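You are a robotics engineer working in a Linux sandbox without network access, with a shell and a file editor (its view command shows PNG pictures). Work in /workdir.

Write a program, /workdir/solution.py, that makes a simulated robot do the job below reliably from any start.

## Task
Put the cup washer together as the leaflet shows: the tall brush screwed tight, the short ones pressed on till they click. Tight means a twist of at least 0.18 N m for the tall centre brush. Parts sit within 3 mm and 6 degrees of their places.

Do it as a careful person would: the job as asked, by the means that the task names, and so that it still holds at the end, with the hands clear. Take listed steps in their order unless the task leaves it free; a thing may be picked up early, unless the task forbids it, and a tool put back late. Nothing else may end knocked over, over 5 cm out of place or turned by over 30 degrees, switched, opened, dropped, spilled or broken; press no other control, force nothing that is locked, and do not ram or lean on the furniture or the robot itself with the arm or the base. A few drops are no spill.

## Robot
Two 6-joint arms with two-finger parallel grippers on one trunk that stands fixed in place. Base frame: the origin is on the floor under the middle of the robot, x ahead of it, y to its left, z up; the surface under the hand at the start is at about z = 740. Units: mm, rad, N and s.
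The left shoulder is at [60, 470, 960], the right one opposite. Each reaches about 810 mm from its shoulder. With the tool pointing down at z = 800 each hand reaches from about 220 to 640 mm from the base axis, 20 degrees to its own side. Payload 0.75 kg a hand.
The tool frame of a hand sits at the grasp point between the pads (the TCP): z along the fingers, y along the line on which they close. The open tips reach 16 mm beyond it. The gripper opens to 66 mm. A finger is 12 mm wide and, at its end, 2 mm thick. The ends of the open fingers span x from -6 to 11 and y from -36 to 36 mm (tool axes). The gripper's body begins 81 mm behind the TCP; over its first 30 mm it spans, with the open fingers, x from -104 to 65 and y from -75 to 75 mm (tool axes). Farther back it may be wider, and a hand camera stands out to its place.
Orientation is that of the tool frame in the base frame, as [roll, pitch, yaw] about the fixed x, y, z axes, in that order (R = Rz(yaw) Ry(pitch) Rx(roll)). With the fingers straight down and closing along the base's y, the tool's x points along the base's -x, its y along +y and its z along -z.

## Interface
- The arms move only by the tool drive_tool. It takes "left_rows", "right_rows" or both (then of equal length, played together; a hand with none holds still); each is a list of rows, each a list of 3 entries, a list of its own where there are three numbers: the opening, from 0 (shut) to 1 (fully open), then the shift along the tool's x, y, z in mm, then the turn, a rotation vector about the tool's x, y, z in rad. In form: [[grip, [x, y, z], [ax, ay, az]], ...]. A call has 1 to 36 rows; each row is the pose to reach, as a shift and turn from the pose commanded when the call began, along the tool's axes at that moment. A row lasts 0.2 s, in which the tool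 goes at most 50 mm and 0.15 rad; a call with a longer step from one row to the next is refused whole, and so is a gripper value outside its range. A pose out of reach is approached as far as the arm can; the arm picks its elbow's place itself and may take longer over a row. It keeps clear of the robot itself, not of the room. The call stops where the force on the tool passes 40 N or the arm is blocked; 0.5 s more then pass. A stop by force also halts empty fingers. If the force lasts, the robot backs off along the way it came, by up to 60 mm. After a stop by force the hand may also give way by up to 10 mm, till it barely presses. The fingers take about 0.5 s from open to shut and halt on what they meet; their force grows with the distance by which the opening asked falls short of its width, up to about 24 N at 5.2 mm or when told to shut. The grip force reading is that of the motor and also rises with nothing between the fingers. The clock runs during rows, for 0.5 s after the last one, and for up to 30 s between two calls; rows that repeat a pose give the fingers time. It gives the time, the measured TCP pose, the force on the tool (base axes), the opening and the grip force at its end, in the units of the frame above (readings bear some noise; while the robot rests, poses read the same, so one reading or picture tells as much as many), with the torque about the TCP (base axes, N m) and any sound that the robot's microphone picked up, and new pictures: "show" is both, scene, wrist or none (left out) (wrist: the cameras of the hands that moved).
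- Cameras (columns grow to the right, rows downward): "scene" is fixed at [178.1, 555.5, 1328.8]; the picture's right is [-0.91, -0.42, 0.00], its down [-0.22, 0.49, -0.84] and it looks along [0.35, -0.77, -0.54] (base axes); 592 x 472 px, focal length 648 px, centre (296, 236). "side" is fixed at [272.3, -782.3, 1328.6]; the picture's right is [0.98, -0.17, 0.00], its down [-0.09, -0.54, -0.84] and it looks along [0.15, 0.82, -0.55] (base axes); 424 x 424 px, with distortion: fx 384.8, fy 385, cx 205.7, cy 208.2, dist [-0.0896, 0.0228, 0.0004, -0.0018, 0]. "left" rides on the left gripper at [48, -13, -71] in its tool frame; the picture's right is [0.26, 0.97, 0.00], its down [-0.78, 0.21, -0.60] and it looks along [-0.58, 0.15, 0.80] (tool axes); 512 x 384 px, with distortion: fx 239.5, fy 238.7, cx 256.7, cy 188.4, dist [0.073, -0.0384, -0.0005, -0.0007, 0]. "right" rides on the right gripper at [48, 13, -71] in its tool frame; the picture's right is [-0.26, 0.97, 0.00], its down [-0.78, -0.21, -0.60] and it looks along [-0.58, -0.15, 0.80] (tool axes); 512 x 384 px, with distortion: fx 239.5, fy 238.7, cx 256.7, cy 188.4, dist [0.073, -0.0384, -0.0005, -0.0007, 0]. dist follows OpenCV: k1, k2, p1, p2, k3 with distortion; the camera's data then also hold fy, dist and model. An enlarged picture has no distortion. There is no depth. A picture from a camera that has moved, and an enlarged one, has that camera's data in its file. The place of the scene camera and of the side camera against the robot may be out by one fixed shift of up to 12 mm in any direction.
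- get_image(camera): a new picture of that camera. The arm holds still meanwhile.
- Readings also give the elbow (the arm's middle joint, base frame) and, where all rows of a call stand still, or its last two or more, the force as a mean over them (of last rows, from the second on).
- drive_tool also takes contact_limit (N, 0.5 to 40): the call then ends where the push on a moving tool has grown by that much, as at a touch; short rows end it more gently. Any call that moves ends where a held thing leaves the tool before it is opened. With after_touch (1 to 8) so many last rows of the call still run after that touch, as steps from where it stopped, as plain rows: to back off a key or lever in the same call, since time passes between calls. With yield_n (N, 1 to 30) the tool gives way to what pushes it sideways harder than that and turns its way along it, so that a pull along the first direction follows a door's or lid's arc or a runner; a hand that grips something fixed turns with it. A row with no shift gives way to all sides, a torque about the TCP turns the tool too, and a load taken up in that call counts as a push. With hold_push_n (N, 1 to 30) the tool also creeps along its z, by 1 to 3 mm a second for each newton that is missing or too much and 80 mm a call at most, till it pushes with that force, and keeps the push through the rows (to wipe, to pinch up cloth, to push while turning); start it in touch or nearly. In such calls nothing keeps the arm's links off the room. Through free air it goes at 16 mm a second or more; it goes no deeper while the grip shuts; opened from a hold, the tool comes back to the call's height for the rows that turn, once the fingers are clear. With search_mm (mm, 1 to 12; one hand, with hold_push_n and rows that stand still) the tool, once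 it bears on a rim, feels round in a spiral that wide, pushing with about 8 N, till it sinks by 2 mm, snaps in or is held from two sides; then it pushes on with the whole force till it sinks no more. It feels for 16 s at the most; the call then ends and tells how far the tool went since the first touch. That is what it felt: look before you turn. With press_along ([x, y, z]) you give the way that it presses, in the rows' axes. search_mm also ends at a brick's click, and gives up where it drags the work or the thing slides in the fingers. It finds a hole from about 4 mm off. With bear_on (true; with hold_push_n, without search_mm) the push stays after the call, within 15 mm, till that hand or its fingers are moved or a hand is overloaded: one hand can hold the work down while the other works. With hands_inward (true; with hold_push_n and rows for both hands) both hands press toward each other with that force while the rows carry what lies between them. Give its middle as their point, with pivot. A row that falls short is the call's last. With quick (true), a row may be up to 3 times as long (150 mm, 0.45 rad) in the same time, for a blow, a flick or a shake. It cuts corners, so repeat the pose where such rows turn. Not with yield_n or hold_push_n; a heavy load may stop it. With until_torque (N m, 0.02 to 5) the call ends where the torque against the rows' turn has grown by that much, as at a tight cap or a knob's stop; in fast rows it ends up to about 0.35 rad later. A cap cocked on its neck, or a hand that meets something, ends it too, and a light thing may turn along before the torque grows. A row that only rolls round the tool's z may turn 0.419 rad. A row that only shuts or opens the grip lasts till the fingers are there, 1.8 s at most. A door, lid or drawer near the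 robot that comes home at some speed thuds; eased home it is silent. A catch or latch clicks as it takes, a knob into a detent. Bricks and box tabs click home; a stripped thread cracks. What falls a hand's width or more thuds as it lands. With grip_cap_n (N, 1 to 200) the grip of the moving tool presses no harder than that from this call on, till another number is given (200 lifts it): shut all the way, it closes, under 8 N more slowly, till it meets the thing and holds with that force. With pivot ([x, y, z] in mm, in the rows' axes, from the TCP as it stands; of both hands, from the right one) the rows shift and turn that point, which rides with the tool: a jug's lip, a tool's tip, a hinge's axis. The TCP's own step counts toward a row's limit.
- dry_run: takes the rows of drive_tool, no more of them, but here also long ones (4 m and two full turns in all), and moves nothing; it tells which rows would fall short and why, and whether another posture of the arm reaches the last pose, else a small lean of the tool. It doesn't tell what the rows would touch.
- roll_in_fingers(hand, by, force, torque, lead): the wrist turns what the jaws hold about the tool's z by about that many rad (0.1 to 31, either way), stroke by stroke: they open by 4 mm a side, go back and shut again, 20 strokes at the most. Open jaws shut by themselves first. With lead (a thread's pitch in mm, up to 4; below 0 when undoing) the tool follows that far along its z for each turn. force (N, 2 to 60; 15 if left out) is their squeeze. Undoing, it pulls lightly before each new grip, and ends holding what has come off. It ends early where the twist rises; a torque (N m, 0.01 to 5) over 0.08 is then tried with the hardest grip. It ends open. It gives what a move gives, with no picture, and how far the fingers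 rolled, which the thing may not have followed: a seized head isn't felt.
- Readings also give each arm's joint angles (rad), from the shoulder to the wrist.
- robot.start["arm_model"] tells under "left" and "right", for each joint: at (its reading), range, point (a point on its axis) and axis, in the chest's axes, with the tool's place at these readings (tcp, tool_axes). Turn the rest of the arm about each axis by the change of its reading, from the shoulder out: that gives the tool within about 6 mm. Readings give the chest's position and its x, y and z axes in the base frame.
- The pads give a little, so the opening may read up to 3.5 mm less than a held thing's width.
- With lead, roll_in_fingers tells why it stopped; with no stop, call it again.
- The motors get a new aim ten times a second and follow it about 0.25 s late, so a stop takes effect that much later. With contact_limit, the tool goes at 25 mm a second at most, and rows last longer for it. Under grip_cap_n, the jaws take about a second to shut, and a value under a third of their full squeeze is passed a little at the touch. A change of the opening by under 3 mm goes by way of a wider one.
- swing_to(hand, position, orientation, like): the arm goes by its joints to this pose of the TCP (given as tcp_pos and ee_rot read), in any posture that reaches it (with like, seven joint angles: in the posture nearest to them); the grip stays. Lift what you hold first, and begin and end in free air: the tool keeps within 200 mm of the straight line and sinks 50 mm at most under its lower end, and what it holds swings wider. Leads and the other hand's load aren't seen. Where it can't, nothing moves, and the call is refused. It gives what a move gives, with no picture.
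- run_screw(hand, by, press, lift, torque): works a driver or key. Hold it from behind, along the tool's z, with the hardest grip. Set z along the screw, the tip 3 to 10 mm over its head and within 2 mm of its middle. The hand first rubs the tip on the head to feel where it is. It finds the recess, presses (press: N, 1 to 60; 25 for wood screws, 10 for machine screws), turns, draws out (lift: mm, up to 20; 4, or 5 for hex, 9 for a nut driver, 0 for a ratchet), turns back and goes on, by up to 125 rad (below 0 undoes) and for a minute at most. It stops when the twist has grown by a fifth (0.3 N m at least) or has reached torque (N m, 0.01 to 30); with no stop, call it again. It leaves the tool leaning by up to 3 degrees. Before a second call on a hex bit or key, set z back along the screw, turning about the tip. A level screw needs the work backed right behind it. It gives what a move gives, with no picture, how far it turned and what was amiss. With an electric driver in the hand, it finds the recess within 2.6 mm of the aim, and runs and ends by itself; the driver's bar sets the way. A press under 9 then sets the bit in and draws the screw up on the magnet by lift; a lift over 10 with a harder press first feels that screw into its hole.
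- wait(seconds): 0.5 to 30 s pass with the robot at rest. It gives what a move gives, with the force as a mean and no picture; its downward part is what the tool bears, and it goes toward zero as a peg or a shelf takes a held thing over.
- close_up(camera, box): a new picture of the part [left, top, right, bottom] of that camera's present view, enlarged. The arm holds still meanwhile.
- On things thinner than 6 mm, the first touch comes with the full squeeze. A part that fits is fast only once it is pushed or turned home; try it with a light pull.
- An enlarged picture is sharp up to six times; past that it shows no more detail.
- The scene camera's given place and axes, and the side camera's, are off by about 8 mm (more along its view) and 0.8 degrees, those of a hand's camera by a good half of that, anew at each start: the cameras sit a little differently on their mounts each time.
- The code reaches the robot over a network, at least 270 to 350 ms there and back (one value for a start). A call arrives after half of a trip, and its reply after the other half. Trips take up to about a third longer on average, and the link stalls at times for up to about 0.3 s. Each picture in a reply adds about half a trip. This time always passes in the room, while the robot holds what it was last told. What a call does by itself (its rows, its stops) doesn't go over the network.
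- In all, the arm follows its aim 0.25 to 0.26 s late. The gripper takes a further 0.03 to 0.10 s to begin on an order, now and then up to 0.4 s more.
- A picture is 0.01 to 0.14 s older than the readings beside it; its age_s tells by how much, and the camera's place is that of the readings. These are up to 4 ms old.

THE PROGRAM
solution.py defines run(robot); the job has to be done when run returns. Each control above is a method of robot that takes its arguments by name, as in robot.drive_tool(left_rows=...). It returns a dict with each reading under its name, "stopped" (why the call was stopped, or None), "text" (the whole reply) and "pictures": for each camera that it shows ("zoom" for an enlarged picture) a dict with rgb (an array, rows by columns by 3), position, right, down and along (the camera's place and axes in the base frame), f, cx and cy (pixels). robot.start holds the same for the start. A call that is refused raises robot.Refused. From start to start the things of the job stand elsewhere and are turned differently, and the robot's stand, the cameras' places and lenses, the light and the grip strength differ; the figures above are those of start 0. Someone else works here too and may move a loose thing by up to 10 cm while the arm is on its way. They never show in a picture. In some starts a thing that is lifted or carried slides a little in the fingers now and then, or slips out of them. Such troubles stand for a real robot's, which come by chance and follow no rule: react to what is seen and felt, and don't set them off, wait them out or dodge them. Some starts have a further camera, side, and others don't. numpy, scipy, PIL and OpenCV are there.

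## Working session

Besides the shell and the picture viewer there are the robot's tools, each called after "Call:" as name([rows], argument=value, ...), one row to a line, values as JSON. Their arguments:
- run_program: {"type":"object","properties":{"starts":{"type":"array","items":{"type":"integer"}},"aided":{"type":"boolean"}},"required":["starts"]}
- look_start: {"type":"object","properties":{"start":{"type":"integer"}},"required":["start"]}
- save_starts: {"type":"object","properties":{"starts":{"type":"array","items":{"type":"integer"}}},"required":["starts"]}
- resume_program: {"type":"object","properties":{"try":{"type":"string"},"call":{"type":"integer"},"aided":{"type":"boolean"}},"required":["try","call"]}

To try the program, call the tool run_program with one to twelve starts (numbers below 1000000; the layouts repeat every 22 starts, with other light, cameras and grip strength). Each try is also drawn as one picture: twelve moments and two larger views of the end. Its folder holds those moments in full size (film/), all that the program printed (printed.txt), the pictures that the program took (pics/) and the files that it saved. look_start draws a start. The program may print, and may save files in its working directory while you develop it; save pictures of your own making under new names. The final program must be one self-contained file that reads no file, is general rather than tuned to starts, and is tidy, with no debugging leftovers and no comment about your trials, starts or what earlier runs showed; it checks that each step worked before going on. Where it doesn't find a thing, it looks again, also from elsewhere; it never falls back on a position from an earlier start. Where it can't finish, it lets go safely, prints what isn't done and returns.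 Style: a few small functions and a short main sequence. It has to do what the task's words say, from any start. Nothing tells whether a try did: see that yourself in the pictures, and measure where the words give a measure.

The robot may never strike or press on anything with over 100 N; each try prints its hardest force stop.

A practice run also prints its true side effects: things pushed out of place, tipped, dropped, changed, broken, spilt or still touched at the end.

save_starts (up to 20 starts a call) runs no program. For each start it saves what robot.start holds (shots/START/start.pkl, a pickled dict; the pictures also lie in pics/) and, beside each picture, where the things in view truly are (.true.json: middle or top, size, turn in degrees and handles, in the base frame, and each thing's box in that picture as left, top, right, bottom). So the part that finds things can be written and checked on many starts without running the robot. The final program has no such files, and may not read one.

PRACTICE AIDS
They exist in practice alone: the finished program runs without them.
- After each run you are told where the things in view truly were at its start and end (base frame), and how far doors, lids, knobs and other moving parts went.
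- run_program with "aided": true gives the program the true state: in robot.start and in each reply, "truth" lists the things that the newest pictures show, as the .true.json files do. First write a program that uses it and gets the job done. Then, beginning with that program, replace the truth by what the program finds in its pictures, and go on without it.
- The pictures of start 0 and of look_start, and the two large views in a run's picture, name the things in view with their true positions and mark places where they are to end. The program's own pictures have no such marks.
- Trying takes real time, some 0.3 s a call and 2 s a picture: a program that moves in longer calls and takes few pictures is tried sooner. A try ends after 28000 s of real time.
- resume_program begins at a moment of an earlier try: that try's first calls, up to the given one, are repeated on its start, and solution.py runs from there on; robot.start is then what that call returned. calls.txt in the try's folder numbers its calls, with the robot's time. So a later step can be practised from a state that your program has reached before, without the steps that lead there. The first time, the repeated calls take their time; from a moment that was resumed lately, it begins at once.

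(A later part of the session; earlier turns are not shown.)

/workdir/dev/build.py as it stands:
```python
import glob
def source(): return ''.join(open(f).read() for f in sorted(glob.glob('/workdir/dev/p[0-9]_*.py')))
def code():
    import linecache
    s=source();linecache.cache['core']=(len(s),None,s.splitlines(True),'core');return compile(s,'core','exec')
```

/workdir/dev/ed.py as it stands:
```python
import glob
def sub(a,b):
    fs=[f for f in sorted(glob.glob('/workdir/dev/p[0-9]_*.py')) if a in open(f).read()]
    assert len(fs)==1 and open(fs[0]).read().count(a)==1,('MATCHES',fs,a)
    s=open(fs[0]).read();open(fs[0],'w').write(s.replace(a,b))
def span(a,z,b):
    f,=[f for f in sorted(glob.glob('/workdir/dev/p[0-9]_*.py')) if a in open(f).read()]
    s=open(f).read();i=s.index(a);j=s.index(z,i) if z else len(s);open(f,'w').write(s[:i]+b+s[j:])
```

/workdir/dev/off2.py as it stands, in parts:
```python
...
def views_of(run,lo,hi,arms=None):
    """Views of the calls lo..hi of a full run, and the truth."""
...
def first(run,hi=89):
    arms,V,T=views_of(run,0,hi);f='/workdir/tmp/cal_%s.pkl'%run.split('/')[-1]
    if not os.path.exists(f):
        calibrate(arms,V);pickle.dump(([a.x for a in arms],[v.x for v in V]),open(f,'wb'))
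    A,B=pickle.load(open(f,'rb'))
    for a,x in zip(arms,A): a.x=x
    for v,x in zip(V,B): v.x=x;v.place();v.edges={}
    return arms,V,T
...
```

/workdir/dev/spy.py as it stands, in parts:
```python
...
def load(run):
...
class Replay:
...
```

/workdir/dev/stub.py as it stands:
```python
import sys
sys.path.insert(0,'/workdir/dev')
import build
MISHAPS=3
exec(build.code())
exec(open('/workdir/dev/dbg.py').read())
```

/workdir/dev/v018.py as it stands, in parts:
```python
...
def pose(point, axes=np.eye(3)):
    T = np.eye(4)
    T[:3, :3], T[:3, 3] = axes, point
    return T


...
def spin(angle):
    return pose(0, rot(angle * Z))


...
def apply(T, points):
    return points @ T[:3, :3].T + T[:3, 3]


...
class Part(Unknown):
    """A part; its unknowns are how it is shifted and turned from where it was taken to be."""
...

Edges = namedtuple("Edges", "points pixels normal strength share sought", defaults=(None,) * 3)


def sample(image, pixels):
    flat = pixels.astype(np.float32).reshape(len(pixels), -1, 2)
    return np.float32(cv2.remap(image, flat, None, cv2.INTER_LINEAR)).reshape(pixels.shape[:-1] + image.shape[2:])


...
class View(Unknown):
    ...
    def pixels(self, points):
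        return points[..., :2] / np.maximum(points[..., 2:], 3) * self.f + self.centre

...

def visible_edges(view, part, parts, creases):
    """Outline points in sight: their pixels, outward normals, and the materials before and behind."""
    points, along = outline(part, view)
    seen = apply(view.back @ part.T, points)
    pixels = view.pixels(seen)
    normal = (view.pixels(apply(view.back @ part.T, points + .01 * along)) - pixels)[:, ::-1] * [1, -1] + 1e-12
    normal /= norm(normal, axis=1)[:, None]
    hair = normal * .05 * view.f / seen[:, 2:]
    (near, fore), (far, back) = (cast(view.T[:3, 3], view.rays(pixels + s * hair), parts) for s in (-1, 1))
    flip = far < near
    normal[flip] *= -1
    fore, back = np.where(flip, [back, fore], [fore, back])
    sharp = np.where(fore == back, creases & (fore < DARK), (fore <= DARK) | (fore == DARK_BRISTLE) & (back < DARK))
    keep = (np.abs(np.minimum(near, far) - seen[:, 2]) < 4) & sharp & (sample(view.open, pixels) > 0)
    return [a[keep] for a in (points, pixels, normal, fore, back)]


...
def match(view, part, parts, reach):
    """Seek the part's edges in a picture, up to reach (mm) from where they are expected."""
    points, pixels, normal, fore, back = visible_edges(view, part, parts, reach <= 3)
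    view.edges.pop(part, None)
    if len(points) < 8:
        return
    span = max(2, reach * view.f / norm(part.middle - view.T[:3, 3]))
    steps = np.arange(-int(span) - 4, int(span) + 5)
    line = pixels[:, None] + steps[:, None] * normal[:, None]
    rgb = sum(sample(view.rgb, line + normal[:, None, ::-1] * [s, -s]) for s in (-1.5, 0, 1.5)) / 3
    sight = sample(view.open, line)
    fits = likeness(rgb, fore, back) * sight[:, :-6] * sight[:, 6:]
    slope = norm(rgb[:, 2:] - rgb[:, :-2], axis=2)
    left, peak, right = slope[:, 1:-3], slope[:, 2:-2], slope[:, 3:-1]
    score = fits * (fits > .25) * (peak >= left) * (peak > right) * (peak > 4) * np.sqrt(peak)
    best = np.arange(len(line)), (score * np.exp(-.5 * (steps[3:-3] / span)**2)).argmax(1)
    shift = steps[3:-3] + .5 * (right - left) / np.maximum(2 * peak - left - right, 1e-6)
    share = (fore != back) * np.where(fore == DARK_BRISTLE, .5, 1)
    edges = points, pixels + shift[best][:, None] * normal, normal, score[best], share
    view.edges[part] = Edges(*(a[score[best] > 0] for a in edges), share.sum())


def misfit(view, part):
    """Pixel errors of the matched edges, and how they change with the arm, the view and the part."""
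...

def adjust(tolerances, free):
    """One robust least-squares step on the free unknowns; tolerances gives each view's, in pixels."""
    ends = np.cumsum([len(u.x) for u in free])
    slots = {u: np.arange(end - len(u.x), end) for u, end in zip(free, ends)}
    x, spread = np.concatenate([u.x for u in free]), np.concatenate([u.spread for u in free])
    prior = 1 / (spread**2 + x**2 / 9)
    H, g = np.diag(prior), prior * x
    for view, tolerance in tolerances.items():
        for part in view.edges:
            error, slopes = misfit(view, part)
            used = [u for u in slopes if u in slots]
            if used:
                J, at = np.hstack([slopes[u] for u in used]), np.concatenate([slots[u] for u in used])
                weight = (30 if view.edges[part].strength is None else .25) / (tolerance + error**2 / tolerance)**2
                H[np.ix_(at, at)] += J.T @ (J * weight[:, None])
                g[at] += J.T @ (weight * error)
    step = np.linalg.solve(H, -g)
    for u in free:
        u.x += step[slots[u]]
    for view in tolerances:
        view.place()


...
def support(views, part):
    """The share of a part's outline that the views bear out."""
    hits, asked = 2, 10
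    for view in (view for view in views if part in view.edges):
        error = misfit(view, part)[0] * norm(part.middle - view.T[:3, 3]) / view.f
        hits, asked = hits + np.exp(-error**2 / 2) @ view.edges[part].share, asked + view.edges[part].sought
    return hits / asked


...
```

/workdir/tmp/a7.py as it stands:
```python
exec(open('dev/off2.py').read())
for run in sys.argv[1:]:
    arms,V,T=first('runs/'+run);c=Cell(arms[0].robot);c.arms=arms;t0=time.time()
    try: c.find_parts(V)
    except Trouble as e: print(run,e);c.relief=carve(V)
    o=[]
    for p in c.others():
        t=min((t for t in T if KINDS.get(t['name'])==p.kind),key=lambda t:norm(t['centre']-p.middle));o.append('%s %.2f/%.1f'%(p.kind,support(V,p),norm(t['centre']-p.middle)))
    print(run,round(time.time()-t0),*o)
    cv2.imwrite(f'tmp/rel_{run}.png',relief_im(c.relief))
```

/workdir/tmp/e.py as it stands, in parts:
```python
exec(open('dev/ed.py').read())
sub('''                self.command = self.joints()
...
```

```bash
cd /workdir && cat dev/p4_job.py; cat dev/dbg.py
```

```text
# ------------------------------------------------------------------ the job

# Where each part sits on the foot, and how far above that it first meets its pins or tips.
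SEAT_HEIGHT = {"pan": 16, "tall": 20, "short": 20, "ring": 116}
LEAD_IN = {"pan": 21, "tall": 13, "short": 17, "ring": 20}
SEARCH = [0 * X] + [r * rot(a * Z) @ X for r, n in ((3.2, 6), (6.2, 12)) for a in np.arange(n) * 2 * np.pi / n]


def set_aside(cell, part, keep_off=()):
    """Stand a part on the bare table; a brush that lies awkwardly is first laid out in the open."""
    for _ in range(4):
        plans = (cell.plan([part], cell.resting_places(part, swerves, keep_off), grips)
                 for grips, swerves in ((GRIPS, ()), (BRISTLE_GRIPS, (-.5, .5)), (BRISTLE_GRIPS, (-2.5, 2.5)))
                 if part.kind in grips)
        plan = next(filter(None, plans), None)
        if not plan:
            break
        if part.lying:
            cell.use(plan.arm)
            cell.refit(cell.inspect(part), [part], (4, 3, 1.5))
        cell.pick(plan)
        cell.set_down(plan.goal)
        views = cell.inspect(part)
        if part.lying:
            part.put(sift(views, part.kind, part.T), ANYHOW)
        cell.refit(views, [part], (3, 2, 1.5) if part.lying else (12, 8, 5, 3, 1.5))
        if not part.lying:
            return
    raise Trouble(f"I find no way to move the {NAMES[part.kind]}")


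def choose_track(cell):
    """A straight way for the foot to where the hands can work on it from above, and the parts on that way."""
    room = cell.room()
    tracks = np.linspace(cell.washer.T[:3, 3], GRID[room > 85], 16)
    brushes = np.mean([part.middle for part in cell.loose if part.kind == "short"], 0)
    near, far = (norm((tracks[-1] - arm.shoulder)[:, :2], axis=1)
                 for arm in sorted(cell.arms, key=lambda arm: norm(arm.shoulder - brushes)))
    cost = (near - 525).clip(0) + (far - 630).clip(0) + 3 * (np.minimum(near, far) - 545).clip(0)
    cost += norm(tracks[-1] - tracks[0], axis=1) / 10 + 20 * (96 - lookup(room, tracks)).clip(0).mean(0)
    cost += 5 * (96 - lookup(room, tracks[-1])).clip(0)
    blocked = {part: part.gap(tracks).min(0) < np.clip(part.gap(tracks[0]) - 1, 82, 82 if part.kind == "pan" else 97)
               for part in cell.loose}
    best = (cost + sum((60 if part.kind == "pan" else 20) * blocked[part] for part in blocked)).argmin()
    return tracks[:, best], [part for part in blocked if blocked[part][best]]


def drag(arm, shift):
    """Slide what the hand holds over the table, pulling as hard as it takes."""
    start, force = arm.hand(), 5 * shift / norm(shift)
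    for share in [*np.linspace(0, 1, int(norm(shift) / 8) + 2), 1]:
        T = pose(share * shift) @ start
        arm.go(T, 4, arm.strain(force))
        lag = (T - arm.hand())[:3, 3] * [1, 1, 0]
        force += .22 * lag
        if norm(force) > 28 or arm.width() < 4:
            raise Trouble("the foot does not slide")
    arm.relax()


def bring_foot_near(cell):
    foot, (track, in_the_way) = cell.washer, choose_track(cell)
    if norm(track[-1] - track[0]) < 20:
        return
    for part in in_the_way:
        set_aside(cell, part, [Part("foot", pose(point)) for point in track])
    plan = cell.plan([foot], [pose(track[-1])])
    if not plan:
        raise Trouble("the foot is out of reach")
    cell.grasp(plan)
    drag(cell.arm, (track[-1] - foot.T[:3, 3]) * [1, 1, 0])
    foot.put(pose(np.r_[(cell.arm.hand() @ inv(plan.hold))[:2, 3], TABLE], foot.T[:3, :3]), FLAT)
    cell.release()
    views = cell.inspect(foot)
    fit(views, [foot], cell.loose, (10, 6))
    cell.washer = find_turn(views, foot, cell.loose)
    cell.refit(views, [cell.washer])


def ready_parts(cell, kind):
    """The parts of a kind that can be taken; fallen brushes are stood up once they are needed or in the way."""
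    def upright():
        return [part for part in cell.loose if part.kind == kind and not part.lying]

    for brush in [part for part in cell.loose if part.lying]:
        points = apply(brush.T, brush.rims())
        if any(part.gap(points).min() < 0 for part in [cell.washer, *upright()]) or brush.kind == kind and not upright():
            set_aside(cell, brush)
    return upright()


def line_up(cell, seat):
    """Hover over a seat and see how the held part and the foot lie; gives the hand's pose with the part seated."""
    arm, part, washer = cell.arm, cell.held.part, cell.washer
    cell.travel(raised(washer.T @ seat @ cell.held.hold, 40))
    for _ in range(2):
        part.put(arm.hand() @ inv(cell.held.hold), IN_HAND[part.kind in BRISTLE_GRIPS])
        washer.put(washer.T, SETTLED)
        cell.refit([View(arm)], [part, washer], least=.12)
        cell.held = cell.held._replace(hold=inv(part.T) @ arm.hand())
        T = washer.T @ seat @ cell.held.hold
        arm.feel(T, Z, [LEAD_IN[part.kind] + 7] * 2)
    return T


def clicked(arm):
    """Whether a snap was heard, and no pop after it."""
    return arm.heard.rfind("snap") > arm.heard.rfind("pop")


def slip_on(cell, T):
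    """Lower the held part onto its pins, trying round about if it lands on top of them."""
    arm, kind = cell.arm, cell.held.part.kind
    lead_in, arm.heard = LEAD_IN[kind], ""
    for offset in SEARCH:
        aim = pose(offset) @ T
        if arm.feel(aim, Z, [lead_in + 4, *range(lead_in + 4, 2, -5), 0]) < .6 * lead_in:
            for newtons in (8, 14, 20) if kind == "short" else (3,):
                arm.press(newtons)
                if kind != "short" or clicked(arm):
                    return
        arm.go(raised(aim, lead_in + 5), 4)
        cell.check_hold()
    raise Trouble(f"the {NAMES[kind]} does not go on")


def confirm(cell, part, seat):
    """See that a part sits in its place, and count it as one with the foot from then on."""
    washer = cell.washer
    part.put(washer.T @ seat, (5, 5, 8, .02, .02, .02))
    cell.refit(cell.inspect(part), [part, washer])
    error = twist(inv(washer.T @ seat) @ part.T)
    if norm(part.middle - Part(part.kind, washer.T @ seat).middle) > 2.8 or norm(error[3:5]) > .06:
        raise Trouble(f"the {NAMES[part.kind]} does not sit in its place")
    if part.kind == "short" and not clicked(cell.arm):
        raise Trouble("the short brush has come loose again")
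    x, y, z = seat[:3, 3]
    washer.tubes = np.vstack([washer.tubes, part.tubes + [x, y, 0, 0, z, z, 0]])
    cell.loose.remove(part)
    cell.stock.remove(part.kind)


def stroke(arm, twists):
    """Turn what the hand holds clockwise, bearing down lightly, till the wrist ends or the twist has risen."""
    q = arm.easy() + arm.strain(-4 * Z)
    while q[5] < 2:
        path = [q + [0, 0, 0, 0, 0, angle] for angle in (.14, .28, .42, .42)]
        arm.send(path)
        q = path[-1]
        twists.append(arm.reply[arm.name + "_wrist_torque"][2])
        if twists[-1] > .22 + np.clip(np.median(twists), 0, .1):
            return True


def screw_tight(cell, brush):
    grip, twists = GRIPS["tall"], []
    cell.use(min(cell.arms, key=lambda arm: norm(arm.shoulder - brush.middle)))
    arm, point = cell.arm, apply(brush.T, (grip.height + 15) * Z)
    hold = inv(brush.T) @ pose(point, lean(arm.heading(point), 0, -2.1))
    cell.close_in(brush, hold, grip.opening)
    for count in range(10):
        arm.jaws(0, grip_cap_n=24 if count < 7 else 200)
        if abs(arm.width() - grip.width) > 4:
            break
        tight = stroke(arm, twists)
        arm.relax()
        if tight:
            return cell.release()
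        arm.jaws(grip.opening)
        arm.feel(raised(brush.T @ hold, -min(3, .8 * count)), Z, (0, 0, 0))
    raise Trouble("the tall brush does not get tight")


def mount(cell, kind):
    """Bring a part of this kind to its place on the foot and make it fast."""
    parts, washer, places = ready_parts(cell, kind), cell.washer, [(0, 0)]
    if kind == "short":
        places = [pin for pin in PINS if washer.distance(apply(washer.T, np.r_[pin, 70])) > 0]
    seats = [washer.T @ pose([*place, SEAT_HEIGHT[kind]]) for place in places]
    plans = [cell.plan(parts, [seat]) for seat in seats]
    if not all(plans):
        raise Trouble(f"I find no way to bring the {NAMES[kind]} to its place")
    plan = max(plans, key=lambda plan: plan.effort)
    seat = inv(washer.T) @ plan.goal
    cell.pick(plan)
    slip_on(cell, line_up(cell, seat))
    cell.release()
    if kind == "tall":
        plan.part.put(raised(washer.T @ seat, 4), SETTLED)
        screw_tight(cell, plan.part)
    confirm(cell, plan.part, seat)


def mount_pan(cell):
    bring_foot_near(cell)
    mount(cell, "pan")


def persist(cell, step, *details):
    """Carry out a step; after a mishap, put down what is held, look everything over anew and try again."""
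    for attempt in range(9):
        try:
            if attempt or not cell.washer:
                cell.let_go()
                cell.survey(8 * attempt * rot(2.4 * attempt * Z) @ X)
            return step(cell, *details)
        except cell.mishaps as mishap:
            print("Mishap:", mishap)
    raise Trouble("too many mishaps in one step")


def withdraw(cell):
    for _ in range(4):
        with suppress(*cell.mishaps):
            cell.let_go()
            return cell.use(None)


def run(robot):
    cell = Cell(robot)
    try:
        persist(cell, mount_pan)
        for kind in ("tall", "short", "short", "short", "short", "ring"):
            persist(cell, mount, kind)
        print("The cup washer is put together.")
    except Trouble as trouble:
        print(f"Stopped: {trouble}. Not mounted:", ", ".join(NAMES[kind] for kind in cell.stock))
    withdraw(cell)
# exec'd after the real source: adds logging against the truth
import spy,time,traceback,pickle
np.set_printoptions(precision=1,suppress=True,linewidth=220)
KINDS={'cup washer foot':'foot','splash pan':'pan','tie ring':'ring','tall centre brush':'tall','short side brush':'short'}
_S={}
def _true(kind,near):
    ts=[t for t in (_S['r'].truth or []) if KINDS.get(t['name'])==kind]
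    return min(ts,key=lambda t:norm(t['centre']-near)) if ts else None
def _mid(p): return apply(p.T,SHAPES[p.kind][:,5].max()/2*Z)
def _err(p):
    t=_true(p.kind,_mid(p))
    return '%s %s tilt %.1f'%(p.kind,_mid(p),np.degrees(np.arccos(min(1,p.T[2,2]))))+(' err %s truetilt %s'%(_mid(p)-t['centre'],t.get('tilt')) if t else '')
def _say(*a): print('#%d t=%.0f'%(_S['r'].n,_S['r'].t),*a)
def _draw(view,parts,name):
    z=2;im=cv2.resize((view.rgb[...,::-1]*(.7+.3*view.open[...,None])).astype(np.uint8),None,fx=z,fy=z,interpolation=cv2.INTER_CUBIC)
    for part in parts:
        if part in view.edges:
            e=misfit(view,part)[0]*norm(part.middle-view.T[:3,3])/view.f;uv=view.pixels(apply(view.back@part.T,view.edges[part][0]))
            for p,r in zip(uv,e): cv2.circle(im,tuple(np.int32((p+.5)*z)),3,(0,255,0) if abs(r)<.7 else (0,0,255),-1)
    cv2.imwrite(name,im)
def _wrap(owner,name,before=None,after=None):
    f=getattr(owner,name) if owner else globals()[name]
    def g(*a,**k):
        if before: before(*a,**k)
        r=None
        try:
            r=f(*a,**k);return r
        finally:
            if after: after(r,*a,**k)
    if owner: setattr(owner,name,g)
    else: globals()[name]=g
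def _refit(r,c,views,parts,*a,**k):
    for p in parts: _say('  refit',len(views),_err(p),'sup %.2f'%support(views,p),'x',p.x[:3],np.degrees(p.x[3:]))
    for k,v in enumerate(views): _draw(v,parts,'fit_%04d_%d.jpg'%(_S['r'].n,k))
_wrap(Cell,'refit',after=_refit)
def _found(r,c,views):
    for p in c.others(): _say('  found',_err(p),'sup %.2f'%support(views,p))
    for a in c.arms: print('     ',np.degrees(a.x[:10]),a.x[10:13],np.degrees(a.x[13:]))
_wrap(Cell,'find_parts',after=_found)
def _plan(c,p):
    A,B=p.part.T@p.hold,p.goal@p.hold
    _say('GRASP',p.part.kind,p.arm.name,'eff %.2f'%p.effort,A[:3,3].round(),'->',B[:3,3].round(),'tilt %.2f %.2f'%(np.arccos(-A[2,2]),np.arccos(-B[2,2])))
_wrap(Cell,'grasp',_plan,lambda r,c,p:_say('  width',c.arm.width(),c.arm.reply[c.arm.name+'_finger_force'],'off',twist(inv(p.part.T@p.hold)@c.arm.hand())*[1,1,1,57,57,57]))
_wrap(Arm,'feel',after=lambda r,a,T,back,d,**k:_say('  feel',list(d)[-1],'short %.1f'%(r or 0),(a.hand()-T)[:3,3],'w',a.width()))
_wrap(Arm,'press',after=lambda r,a,n:_say('  press',n,a.hand()[:3,3],repr(a.heard[:30])))
_wrap(None,'stroke',after=lambda r,a,t:_say('  stroke',np.round(t[-11:],2).tolist(),a.hand()[:3,3],a.width()))
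_wrap(None,'drag',after=lambda r,a,s:_say('  dragged',s,a.hand()[:3,3],a.width()))
def _keep(c,step,*d):
    _say('STEP',step.__name__,*d,'real %.0f'%(time.time()-_S['t0']));_S['c']=c
    if c.washer: pickle.dump(([(a.x,a.command,a.grip) for a in c.arms],c.arms.index(c.arm),[(p.kind,p.T,p.spread,p.tubes) for p in c.others()],c.relief,c.stock),open('state_%d.pkl'%_S['r'].n,'wb'))
_wrap(None,'persist',_keep)
_run=run
def run(robot):
    _S['r']=spy.Spy(robot);_S['t0']=time.time()
    try:
        if globals().get('RESUME'):
            c=Cell(_S['r']);A,k,P,c.relief,c.stock=pickle.load(open(RESUME,'rb'));c.calibrated=True
            for a,v in zip(c.arms,A): a.x,a.command,a.grip=v
            c.arm=c.arms[k];c.washer,*c.loose=[Part(*p) for p in P]
            for kind in ("pan","tall","short","short","short","short","ring")[-len(c.stock):][:globals().get('STEPS',9)]: persist(c,mount,kind)
        else: _run(_S['r'])
    except BaseException: traceback.print_exc(file=__import__('sys').stdout)
    _say('END real %.0f'%(time.time()-_S['t0']),{k:round(v) for k,v in _S['r'].real.items()})
if globals().get('MISHAPS') is not None:
    def _count(*a):
        _S['m']=_S.get('m',-(not globals().get('RESUME')))+1
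        if _S['m']>MISHAPS: raise SystemExit
    _wrap(Cell,'survey',_count)
```

```bash
cd /workdir && cp dev/stub.py solution.py && grep -v "feel" runs/018_start7/out.txt | head -60 | cut -c1-200; cat dev/spy.py; cat dev/off2.py; cat dev/moves.py
```

```text
#0 t=0 STEP mount_pan real 0
#91 t=227   found foot [491.8 -60.8 758.8] tilt 0.1 err [ 6.8  4.2 -0.2] truetilt 0 sup 0.62
#91 t=227   found pan [ 333.6 -197.5  749.1] tilt 0.0 err [7.6 2.5 0.1] truetilt 0 sup 0.48
#91 t=227   found ring [314.1 -12.4 745.7] tilt 0.1 err [ 6.1  2.6 -0.3] truetilt 0 sup 0.52
#91 t=227   found tall [415.5 114.4 820.9] tilt 0.1 err [ 5.5  4.4 -0.1] truetilt 0 sup 0.61
#91 t=227   found short [341.3 113.5 805.4] tilt 0.0 err [ 5.3  3.5 -0.6] truetilt 0 sup 0.51
#91 t=227   found short [489.4 131.9 805.2] tilt 0.2 err [ 5.4  4.9 -0.8] truetilt 0 sup 0.50
#91 t=227   found short [280.9 139.1 805.4] tilt 0.0 err [ 4.9  3.1 -0.6] truetilt 0 sup 0.49
#91 t=227   found short [579.6  31.1 758.9] tilt 89.6 err [ 6.6  5.1 -1.1] truetilt 90 sup 0.39
      [-0.3  0.5 -0.3  2.3 -0.6  1.  -0.5  0.8 -1.7 -1.3] [-3.1 -9.  -2.1] [-0.  -0.4 -0.2]
      [ 1.1  0.4 -1.  -1.5 -1.5  1.4 -0.2  0.5  1.7  0. ] [-0.7  3.8  5. ] [0.2 0.  0. ]
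#91 t=227 GRASP ring right eff 0.46 [315. -66. 758.] -> [ 501. -290.  758.] tilt 0.00 0.00
#96 t=269   refit 1 ring [314.7 -12.5 745.7] tilt 0.1 err [ 6.7  2.5 -0.3] truetilt 0 sup 0.70 x [ 0.3 -0.5 -0. ] [-0.  -0.1 -0.1]
#98 t=272   refit 1 ring [314.7 -12.5 745.6] tilt 0.1 err [ 6.7  2.5 -0.4] truetilt 0 sup 0.63 x [ 0.   0.  -0.1] [-0. -0.  0.]
#104 t=283   width 5.1 32.0 off [-0.6 -0.8  0.2  0.2 -0.2  0. ]
Mishap: the tie ring is not in the fingers
   #107 t=288.9 stopped in row 1 (right hand): the held thing left the tool; the commanded pose is now the measured one
Mishap: stopped in row 1 (right hand): the held thing left the tool; the commanded pose is now the measured one
#202 t=528   found foot [491.8 -60.5 758.8] tilt 0.0 err [ 6.8  4.5 -0.2] truetilt 0 sup 0.59
#202 t=528   found pan [ 333.7 -197.4  749. ] tilt 0.1 err [7.7 2.6 0. ] truetilt 0 sup 0.45
#202 t=528   found ring [310.  -24.6 745.6] tilt 0.1 err [ 6.   2.4 -0.4] truetilt 0 sup 0.48
#202 t=528   found tall [415.6 114.5 821.2] tilt 0.1 err [5.6 4.5 0.2] truetilt 0 sup 0.60
#202 t=528   found short [341.2 113.8 805.3] tilt 0.1 err [ 5.2  3.8 -0.7] truetilt 0 sup 0.49
#202 t=528   found short [281.  138.6 806.4] tilt 0.0 err [5.  2.6 0.4] truetilt 0 sup 0.47
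#202 t=528   found short [489.4 132.3 805.4] tilt 0.2 err [ 5.4  5.3 -0.6] truetilt 0 sup 0.47
#202 t=528   found short [579.6  31.2 759.2] tilt 89.4 err [ 6.6  5.2 -0.8] truetilt 90 sup 0.38
      [-0.3  0.5 -0.3  2.3 -0.6  1.  -0.5  0.8 -1.7 -1.3] [-3.1 -9.  -2.1] [-0.  -0.4 -0.2]
      [ 1.1  0.4 -1.  -1.5 -1.5  1.4 -0.2  0.5  1.7  0. ] [-0.7  3.8  5. ] [0.2 0.  0. ]
#202 t=528 GRASP ring right eff 0.37 [310. -78. 758.] -> [ 497. -286.  758.] tilt 0.00 0.00
#207 t=571   refit 1 ring [310.6 -24.8 745.9] tilt 0.1 err [ 6.6  2.2 -0.1] truetilt 0 sup 0.70 x [ 0.2 -0.5  0.2] [-0.  -0.1 -0.2]
#209 t=573   refit 1 ring [310.6 -24.8 745.9] tilt 0.1 err [ 6.6  2.2 -0.1] truetilt 0 sup 0.63 x [-0.  -0.1  0. ] [-0.   0.   0.1]
#215 t=584   width 5.2 31.4 off [-0.6 -0.2 -0.1  0.  -0.2 -0.2]
#241 t=643   refit 3 ring [ 496.1 -230.9  746.1] tilt 0.1 err [8.1 4.1 0.1] truetilt 0 sup 0.75 x [0.8 0.7 0.1] [ 0.  -0.1  2.2]
#241 t=643 GRASP foot right eff 1.77 [489. -63. 777.] -> [308. -14. 777.] tilt 0.60 0.60
#246 t=656   refit 1 foot [493.2 -60.5 759.2] tilt 0.1 err [8.2 4.5 0.2] truetilt 0 sup 0.80 x [ 1.5 -0.   0.4] [-0.  -0.1 -0. ]
#248 t=658   refit 1 foot [492.5 -60.9 759.7] tilt 0.1 err [7.5 4.1 0.7] truetilt 0 sup 0.81 x [-0.7 -0.4  0.5] [-0.  -0.  -0.2]
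#254 t=669   width 7.4 32.3 off [-0.9 -0.1 -0.4 -0.  -0.1 -0.1]
#282 t=722   dragged [-188.5   48.9   -0. ] [296.1 -12.  778.1] 7.4
#295 t=758   refit 3 foot [297.8  -9.7 758.3] tilt 0.1 err [ 5.8  1.3 -0.7] truetilt 0 sup 0.71 x [ 0.1  0.1 -0.1] [ 0.1 -0.   2.7]
#295 t=758 GRASP pan right eff 0.64 [ 367. -127.  762.] -> [355. -62. 778.] tilt 0.00 0.00
#300 t=775   refit 1 pan [ 333.6 -197.7  748.8] tilt 0.1 err [ 7.6  2.3 -0.2] truetilt 0 sup 0.69 x [-0.2 -0.2 -0.2] [ 0.  -0.1 -0.2]
#302 t=777   refit 1 pan [ 333.9 -198.   748.8] tilt 0.1 err [ 7.9  2.  -0.2] truetilt 0 sup 0.57 x [ 0.2 -0.4 -0. ] [-0.  -0.   0.1]
#308 t=788   width 2.2 31.8 off [ 0.2 -0.7 -1.   0.2  0.1  0. ]
#314 t=805   refit 1 pan [299.1 -10.4 802.7] tilt 0.8 err [ 6.1  2.6 -1.3] truetilt 1 sup 0.26 x [ 0.3  0.1 -1.1] [ 0.2 -0.6 -0.1]
#314 t=805   refit 1 foot [297.6  -9.4 758.3] tilt 0.1 err [ 5.6  1.6 -0.7] truetilt 0 sup 0.63 x [-0.1  0.3 -0. ] [ 0. -0. -0.]
#317 t=809   refit 1 pan [296.9  -9.6 790.8] tilt 0.3 err [ 5.9  2.4 -1.2] truetilt 0 sup 0.25 x [ 0.  0. -0.] [ 0.  -0.2  0. ]
#317 t=809   refit 1 foot [298.3  -9.  758.3] tilt 0.1 err [ 6.3  2.  -0.7] truetilt 0 sup 0.74 x [0.7 0.4 0. ] [-0.  0.  0.]
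Mishap: the splash pan does not go on
#539 t=1290   found foot [298.3  -8.5 758.8] tilt 0.1 err [ 6.3  2.5 -0.2] truetilt 0 sup 0.44
#539 t=1290   found pan [ 313.4 -194.8  749.2] tilt 0.0 err [7.4 2.2 0.2] truetilt 0 sup 0.41
#539 t=1290   found ring [ 496.  -231.   746.1] tilt 0.0 err [8.  4.  0.1] truetilt 0 sup 0.47
#539 t=1290   found tall [415.3 114.3 821.2] tilt 0.1 err [5.3 4.3 0.2] truetilt 0 sup 0.57
#539 t=1290   found short [341.1 113.5 805.4] tilt 0.1 err [ 5.1  3.5 -0.6] truetilt 0 sup 0.52
#539 t=1290   found short [489.3 131.8 805.4] tilt 0.1 err [ 5.3  4.8 -0.6] truetilt 0 sup 0.47
#539 t=1290   found short [281.  138.9 805.9] tilt 0.1 err [ 5.   2.9 -0.1] truetilt 0 sup 0.46
#539 t=1290   found short [579.5  31.9 758.9] tilt 89.3 err [ 6.5  5.9 -1.1] truetilt 90 sup 0.35
      [-0.3  0.5 -0.3  2.3 -0.6  1.  -0.5  0.8 -1.7 -1.3] [-3.1 -9.  -2.1] [-0.  -0.4 -0.2]
      [ 1.1  0.4 -1.  -1.5 -1.5  1.4 -0.2  0.5  1.7  0. ] [-0.7  3.8  5. ] [0.2 0.  0. ]
#539 t=1290 GRASP pan right eff 0.52 [ 369. -250.  762.] -> [354. -63. 778.] tilt 0.00 0.00
#544 t=1331   refit 1 pan [ 313.2 -194.6  749.2] tilt 0.0 err [7.2 2.4 0.2] truetilt 0 sup 0.81 x [-0.1  0.1 -0. ] [ 0.  -0.   0.1]
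"""Dev wrapper: records calls, replays them."""
import pickle,sys,glob,cv2,numpy as np,time
class Spy:
    def __init__(s,robot):
        s.r=robot;s.real={};s.start=robot.start;s.Refused=robot.Refused;s.f=open('calls.pkl','wb');pickle.dump(robot.start,s.f);s.n=0;s.truth=robot.start.get('truth');s.t=0
        sys.stdout=open('out.txt','w',buffering=1)
    def __getattr__(s,name):
        def call(**kw):
            t0=time.time()
            try: r=getattr(s.r,name)(**kw);s.real[name]=s.real.get(name,0)+time.time()-t0
            except s.Refused as e:
                print('REFUSED',name,e);pickle.dump((name,kw,str(e)),s.f);raise
            s.n+=1;s.truth=r.get('truth') or s.truth;s.t=r.get('t',s.t)
            c=dict(r);c['pictures']={k:{a:b for a,b in p.items() if a!='rgb'} for k,p in (r.get('pictures') or {}).items()}
            pickle.dump((name,kw,c),s.f);s.f.flush()
            x=[l for l in r['text'].split('\n') if not l.startswith(('t:','left_','right_','chest','left joints','right joints'))]
            if x and name not in('close_up','get_image'): print('   #%d t=%s'%(s.n,r.get('t')),*x)
            return r
        return call
def load(run):
    f=open(run+'/calls.pkl','rb');start=pickle.load(f);calls=[]
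    zs=sorted(glob.glob(run+'/pics/*_zoom.png'),key=lambda n:int(n.split('/')[-1].split('_')[0]));k=0
    while 1:
        try: c=pickle.load(f)
        except EOFError: break
        if isinstance(c[2],dict) and 'zoom' in c[2]['pictures']: c[2]['pictures']['zoom']['file']=zs[k] if k<len(zs) else None;k+=1
        calls.append(c)
    return start,calls
class End(BaseException): pass
class Replay:
    class Refused(Exception): pass
    def __init__(s,run):
        s.start,s.calls=load(run);s.n=0;s.truth=s.start.get('truth');s.t=0
    def __getattr__(s,name):
        def call(**kw):
            while s.n<len(s.calls) and s.calls[s.n][0]=='get_image' and name!='get_image': s.n+=1
            if s.n>=len(s.calls) or s.calls[s.n][0]!=name: raise End(f'{s.n} {name}')
            r=s.calls[s.n][2];s.n+=1
            if isinstance(r,str): raise s.Refused(r)
            r=dict(r);s.truth=r.get('truth') or s.truth;s.t=r.get('t',s.t)
            if 'zoom' in r['pictures']: r['pictures']={'zoom':dict(r['pictures']['zoom'],rgb=cv2.imread(r['pictures']['zoom']['file'])[...,::-1])}
            return r
        return call
exec(open('/workdir/dev/off.py').read())
import os
def views_of(run,lo,hi,arms=None):
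    """Views of the calls lo..hi of a full run, and the truth."""
    R=spy.Replay(run);arms={a.name:a for a in arms or [Arm(R,n) for n in('left','right')]};V=[];T={};last={}
    for a in arms.values(): a.robot=R
    for n,(name,kw,r) in enumerate(R.calls[:hi]):
        if name!='close_up': last=r;continue
        if n<lo: continue
        for t in r.get('truth') or []: T[tuple(t['centre'])]=t
        a=arms[kw['camera']];a.reply=last;R.n=n;V.append(View(a));V[-1].n=n+1
    return list(arms.values()),V,list(T.values())
def first(run,hi=89):
    arms,V,T=views_of(run,0,hi);f='/workdir/tmp/cal_%s.pkl'%run.split('/')[-1]
    if not os.path.exists(f):
        calibrate(arms,V);pickle.dump(([a.x for a in arms],[v.x for v in V]),open(f,'wb'))
    A,B=pickle.load(open(f,'rb'))
    for a,x in zip(arms,A): a.x=x
    for v,x in zip(V,B): v.x=x;v.place();v.edges={}
    return arms,V,T
def relief_im(relief):
    im=cv2.applyColorMap(np.uint8(relief*1.4),cv2.COLORMAP_JET);im[relief==0]=0
    return cv2.resize(im[::-1,::-1],None,fx=3,fy=3,interpolation=0)
def patch(v,p,r=50,n=200):
    c=apply(v.back,np.array(p,float));uv=v.pixels(c);h=r*v.f/c[2]
    if not sample(v.open,uv[None])[0]: return None
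    return cv2.resize(cv2.getRectSubPix(v.rgb[...,::-1].copy(),(int(2*h),int(2*h)),tuple(uv)),(n,n),interpolation=cv2.INTER_CUBIC)
import sys;sys.path.insert(0,'/workdir/dev');import spy
start,calls=spy.load(sys.argv[1]);key=sys.argv[2];lo,hi=map(int,sys.argv[3:5]) if len(sys.argv)>3 else (0,99999);last=None
for n,(name,kw,r) in enumerate(calls,1):
    if not isinstance(r,dict) or not lo<=n<=hi: continue
    ts=[(t['centre'],t.get('yaw'),t.get('tilt')) for t in r.get('truth') or [] if key in t['name']]
    if ts:
        new=[t for t in ts if t not in (last or [])]
        if new: print(n,'(prev seen %s)'%globals().get('seen'),r['t'],new,'L',r.get('left_tcp_pos'),'R',r.get('right_tcp_pos'))
        last=(last or [])+new;seen=n
```

```bash
cd /workdir && export OMP_NUM_THREADS=1 OPENBLAS_NUM_THREADS=1 && cat dev/off.py && python dev/moves.py runs/018_start7 foot 280 322 | cut -c1-120; python dev/moves.py runs/018_start7 pan 85 322 | cut -c1-120; python - <<'E'
import sys;sys.path.insert(0,'dev');import spy
s,c=spy.load('runs/018_start7')
print([t for t in c[316][2]['truth'] if 'pan' in t['name'] or 'foot' in t['name']])
E
```

```text
import sys;sys.path[:0]=['/workdir/dev','/workdir/tools']
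import build,spy,time,pickle;from mont import mont
exec(build.code())
np.set_printoptions(precision=2,suppress=True,linewidth=200)
KINDS={'cup washer foot':'foot','splash pan':'pan','tie ring':'ring','tall centre brush':'tall','short side brush':'short'}
def survey(run):
    R=spy.Replay(run);arms={n:Arm(R,n) for n in('left','right')};V=[];T={}
    for n,(name,kw,r) in enumerate(R.calls):
        for t in r.get('truth') or []:
            if t['name'] in KINDS: T[tuple(t['centre'])]=t
        if name!='close_up': last=r;continue
        a=arms[kw['camera']];a.reply=last;R.n=n;V.append(View(a));V[-1].p=r['pictures']['zoom']
    return list(arms.values()),V,list(T.values())
def draw(view,z=1):
    im=cv2.resize((view.rgb[...,::-1]*(.6+.4*view.open[...,None])).clip(0,255).astype(np.uint8),None,fx=z,fy=z,interpolation=cv2.INTER_CUBIC)
    for part in view.edges:
        e=misfit(view,part)[0];uv=view.pixels(apply(view.back@part.T,view.edges[part][0]))
        for p,r in zip(uv,e): cv2.circle(im,tuple(np.int32((p+.5)*z)),1,(0,255,0) if abs(r)<1 else (0,0,255),-1)
    return im

def crop(v,m,r=100,z=3,n=300):
    c=apply(v.back,m.middle);uv=v.pixels(c);h=r*v.f/c[2];im=draw(v,z)
    return cv2.resize(cv2.getRectSubPix(im,(int(2*h*z),int(2*h*z)),tuple(uv*z)),(n,n),interpolation=cv2.INTER_AREA)
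def best(V,m,n): return sorted([v for v in V if m in v.edges],key=lambda v:-v.edges[m][5])[:n]
280 (prev seen None) 719.8 [([297.0, -14.0, 759.0], -91.0, 0)] L [355.7, 483.1, 1062.9] R [309.1, -28.9, 775.2]
281 (prev seen 280) 721.4 [([292.0, -11.0, 759.0], -90.0, 0)] L [355.7, 483.1, 1062.9] R [304.2, -26.6, 775.3]
85 (prev seen None) 212.6 [([326.0, -200.0, 749.0], -70.0, 0)] L [360.4, 490.0, 1061.5] R [375.1, -150.6, 960.8]
308 (prev seen 307) 788.1 [([326.0, -199.0, 749.0], -70.0, 0)] L [355.7, 483.1, 1062.9] R [363.5, -137.7, 762.2]
309 (prev seen 308) 791.4 [([325.0, -201.0, 787.0], -70.0, 0)] L [355.7, 483.1, 1062.9] R [361.6, -138.7, 800.6]
310 (prev seen 309) 795.0 [([324.0, -201.0, 951.0], -71.0, 0)] L [355.7, 483.1, 1062.9] R [360.4, -138.0, 964.1]
311 (prev seen 310) 798.5 [([278.0, -106.0, 951.0], -129.0, 1)] L [355.7, 483.1, 1062.9] R [357.8, -104.6, 963.2]
312 (prev seen 311) 801.7 [([293.0, -14.0, 952.0], -178.0, 1)] L [355.7, 483.1, 1062.9] R [353.0, -73.7, 965.5]
313 (prev seen 312) 804.8 [([293.0, -13.0, 804.0], -178.0, 1)] L [355.7, 483.1, 1062.9] R [354.1, -73.7, 817.0]
315 (prev seen 314) 807.8 [([291.0, -12.0, 792.0], -178.0, 0)] L [355.7, 483.1, 1062.9] R [352.6, -72.9, 804.6]
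318 (prev seen 317) 811.8 [([292.0, -12.0, 792.0], -178.0, 0)] L [355.7, 483.1, 1062.9] R [352.9, -73.2, 804.8]
319 (prev seen 318) 813.5 [([292.0, -12.0, 793.0], -178.0, 0)] L [355.7, 483.1, 1062.9] R [353.4, -73.1, 805.0]
320 (prev seen 319) 815.1 [([292.0, -12.0, 789.0], -178.0, 0)] L [355.7, 483.1, 1062.9] R [353.1, -72.7, 801.0]
321 (prev seen 320) 816.8 [([293.0, -12.0, 788.0], -178.0, 0)] L [355.7, 483.1, 1062.9] R [353.7, -72.8, 801.0]
322 (prev seen 321) 818.7 [([292.0, -11.0, 787.0], -178.0, 0)] L [355.7, 483.1, 1062.9] R [353.2, -72.3, 799.3]
[{'name': 'cup washer foot', 'centre': [292.0, -11.0, 759.0], 'size': [170.0, 170.0, 37.0], 'yaw': -90.0, 'tilt': 0, 'foot_top_z': [740.0, 777.0]}, {'name': 'splash pan', 'centre': [291.0, -12.0, 792.0], 'size': [160.0, 160.0, 18.0], 'yaw': -178.0, 'tilt': 0, 'foot_top_z': [782.0, 801.0]}]
```

```bash
cd /workdir && export OMP_NUM_THREADS=1 OPENBLAS_NUM_THREADS=1 && cat > tmp/t20.py <<'E'
exec(open('/workdir/dev/off2.py').read())
import re
def yaw(T): return (np.degrees(np.arctan2(T[1,0],T[0,0]))+45)%90-45
w=lambda a:(a+45)%90-45
for run in sys.argv[1:]:
    run='runs/'+run
    L=open(run+'/out.txt').read().split('\n')
    k=[i for i,l in enumerate(L) if 'GRASP pan' in l][0];n0=int(L[k].split()[0][1:])
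    hi=int([l for l in L if 'found' in l][0].split()[0][1:])
    arms,V,T=first(run,hi)
    R=spy.Replay(run)
    def truth(n,key):
        for m in range(n-1,0,-1):
            for t in R.calls[m][2].get('truth') or []:
                if key in t['name']: return t
    arms,V,T=views_of(run,n0-11,n0+23,arms)
    print(run,[v.n for v in V])
    def est(views,kind,key,others=()):
        t=truth(views[0].n,key)
        l=[l for l in L if re.match(r'#%d .*refit . %s'%(views[-1].n,kind),l)] or [l for l in L[:k][::-1] if re.match(r'#.*(refit .|found) %s'%(kind),l)]
        c=np.array(l[0].split('[')[1].split(']')[0].split(),float)
        p=Part(kind,pose([*c[:2],740])@spin(np.radians(t['yaw'])),FLAT);fit(views,[p],others,(6,4,2,1.2));return '%.1f(%.2f)'%(w(yaw(p.T)-t['yaw']),support(views,p))
    I=[v for v in V if v.n<=n0];C=[v for v in V if n0<v.n<n0+10];H=[v for v in V if v.n>n0+12]
    print(' foot insp',est(I,'foot','foot'),[est([v],'foot','foot') for v in I],' pan',[est([v],'pan','pan') for v in C],' foot hover',[est([v],'foot','foot') for v in H], 'true rel',w(truth(H[-1].n,'pan')['yaw']-truth(H[-1].n,'foot')['yaw']))
E
python tmp/t20.py 018_start7 018_start0 018_start1 018_start2 018_start3 018_start5 2>&1 | tail -20
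```

```text
runs/018_start7 [289, 292, 295, 300, 302, 314, 317]
 foot insp 2.7(0.71) ['-3.5(0.65)', '-3.1(0.75)', '4.9(0.83)']  pan ['-0.1(0.69)', '0.1(0.56)']  foot hover ['1.0(0.48)', '0.2(0.63)'] true rel 2.0
runs/018_start0 [179, 182, 185, 191, 193, 204, 207]
 foot insp 2.0(0.81) ['-0.1(0.73)', '-0.2(0.76)', '-0.1(0.83)']  pan ['-0.6(0.62)', '-0.5(0.67)']  foot hover ['-0.1(0.42)', '-0.5(0.41)'] true rel 0.0
runs/018_start1 [285, 288, 291, 296, 298, 309, 312]
 foot insp 0.1(0.82) ['0.1(0.88)', '0.1(0.74)', '0.2(0.83)']  pan ['-0.1(0.69)', '0.0(0.77)']  foot hover ['0.6(0.29)', '-0.1(0.41)'] true rel 0.0
runs/018_start2 [169, 172, 175, 180, 182, 193, 196]
 foot insp 0.3(0.83) ['0.4(0.80)', '0.3(0.84)', '4.2(0.85)']  pan ['1.3(0.73)', '1.3(0.70)']  foot hover ['1.2(0.24)', '0.9(0.37)'] true rel -1.0
runs/018_start3 [181, 184, 187, 192, 194, 206, 209]
 foot insp -0.4(0.77) ['-0.5(0.72)', '-0.5(0.72)', '-0.3(0.86)']  pan ['-0.5(0.67)', '-0.4(0.70)']  foot hover ['-0.0(0.25)', '-0.9(0.43)'] true rel 0.0
runs/018_start5 [278, 281, 284, 289, 291, 302, 305]
 foot insp -0.8(0.82) ['-0.7(0.83)', '-0.5(0.75)', '-0.4(0.82)']  pan ['-0.5(0.74)', '-0.5(0.79)']  foot hover ['-0.7(0.27)', '-1.2(0.41)'] true rel 0.0
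```

```bash
cd /workdir && export OMP_NUM_THREADS=1 OPENBLAS_NUM_THREADS=1
python - <<'E'
exec(open('dev/ed.py').read())
sub('''Edges = namedtuple("Edges", "points pixels normal strength share sought", defaults=(None,) * 3)


def sample''','''def sample''')
span('''    edges = points, pixels + shift[best]''','''def adjust(''','''    edges = points, pixels + shift[best][:, None] * normal, normal, score[best], share
    view.edges[part] = Edges(view, part, *(a[score[best] > 0] for a in edges), share.sum())


''')
sub('''def visible_edges(''','''class Edges:
    """Points of a part that lie on lines in a picture, and how they move with the arm, the view and the part."""

    def __init__(self, view, part, points, pixels, normal, strength=None, share=None, sought=None):
        self.view, self.part, self.points, self.pixels, self.normal = view, part, points, pixels, normal
        self.strength, self.share, self.sought = strength, share, sought
        M = view.back @ part.T
        seen = apply(M, points)
        pull = np.c_[normal, -(normal * seen[:, :2]).sum(1) / seen[:, 2]] * view.f / seen[:, 2:]
        by_view, local = -np.c_[pull, np.cross(seen, pull)], pull @ M[:3, :3]
        self.slopes = {view.arm: by_view @ view.sway, view: by_view, part: np.c_[local, np.cross(points, local)]}

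    def misfit(self):
        seen = apply(self.view.back @ self.part.T, self.points)
        return ((self.view.pixels(seen) - self.pixels) * self.normal).sum(1)


def visible_edges(''')
span('''        for part in view.edges:
            error, slopes = misfit''','''                H[np.ix_''','''        for edges in view.edges.values():
            error, used = edges.misfit(), [u for u in edges.slopes if u in slots]
            if used:
                J, at = np.hstack([edges.slopes[u] for u in used]), np.concatenate([slots[u] for u in used])
                weight = (30 if edges.strength is None else .25) / (tolerance + error**2 / tolerance)**2
''')
sub('error = misfit(view, part)[0] * norm','error = view.edges[part].misfit() * norm')
E
sed -i 's/misfit(view,part)\[0\]/view.edges[part].misfit()/; s/view.edges\[part\]\[0\]/view.edges[part].points/; s/v.edges\[m\]\[5\]/v.edges[m].sought/' dev/dbg.py dev/off.py; grep -n "misfit" dev/*.py | grep -v v018; python tmp/t20.py 018_start7 018_start0 018_start2 018_start6 018_start8 018_start9 018_start10 018_start11 018_start12 2>&1 | tail -20; cat tmp/all.sh
```

```text
dev/dbg.py:18:            e=view.edges[part].misfit()*norm(part.middle-view.T[:3,3])/view.f;uv=view.pixels(apply(view.back@part.T,view.edges[part].points))
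dev/off.py:17:        e=view.edges[part].misfit();uv=view.pixels(apply(view.back@part.T,view.edges[part].points))
dev/p2_see.py:213:    def misfit(self):
dev/p2_see.py:282:            error, used = edges.misfit(), [u for u in edges.slopes if u in slots]
dev/p2_see.py:309:        error = view.edges[part].misfit() * norm(part.middle - view.T[:3, 3]) / view.f
runs/018_start7 [289, 292, 295, 300, 302, 314, 317]
 foot insp 0.0(0.71) ['0.1(0.64)', '0.0(0.73)', '0.0(0.84)']  pan ['-0.1(0.69)', '0.1(0.56)']  foot hover ['1.1(0.48)', '0.2(0.63)'] true rel 2.0
runs/018_start0 [179, 182, 185, 191, 193, 204, 207]
 foot insp -0.1(0.81) ['-0.1(0.73)', '-0.2(0.76)', '-0.1(0.83)']  pan ['-0.6(0.63)', '-0.5(0.67)']  foot hover ['-0.1(0.42)', '-0.5(0.41)'] true rel 0.0
runs/018_start2 [169, 172, 175, 180, 182, 193, 196]
 foot insp 0.5(0.82) ['0.5(0.80)', '0.5(0.85)', '0.6(0.84)']  pan ['1.3(0.73)', '1.3(0.71)']  foot hover ['1.2(0.24)', '0.9(0.37)'] true rel -1.0
Traceback (most recent call last):
  File "/workdir/tmp/t20.py", line 10, in <module>
    arms,V,T=first(run,hi)
             ~~~~~^^^^^^^^
  File "<string>", line 16, in first
  File "core", line 683, in calibrate
    view.edges[marks[-1]] = Edges(np.array([10 * Z] * 2), np.array([pixel] * 2), np.eye(2))
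                            ~~~~~^^^^^^^^^^^^^^^^^^^^^^^^^^^^^^^^^^^^^^^^^^^^^^^^^^^^^^^^^^
TypeError: Edges.__init__() missing 2 required positional arguments: 'pixels' and 'normal'
(python tmp/a7.py 017_start{0,1,2,3,5} 015_start13 &  python tmp/a7.py 017_start{7,9,11} 016_start4 015_start15; wait); python - <<'F'
import sys,glob,cv2;sys.path.insert(0,'tools');from mont import mont
mont([cv2.resize(cv2.imread(f),None,fx=.55,fy=.55,interpolation=cv2.INTER_AREA) for f in sorted(glob.glob('tmp/rel_*.png'))],'tmp/m.png',4)
F
```

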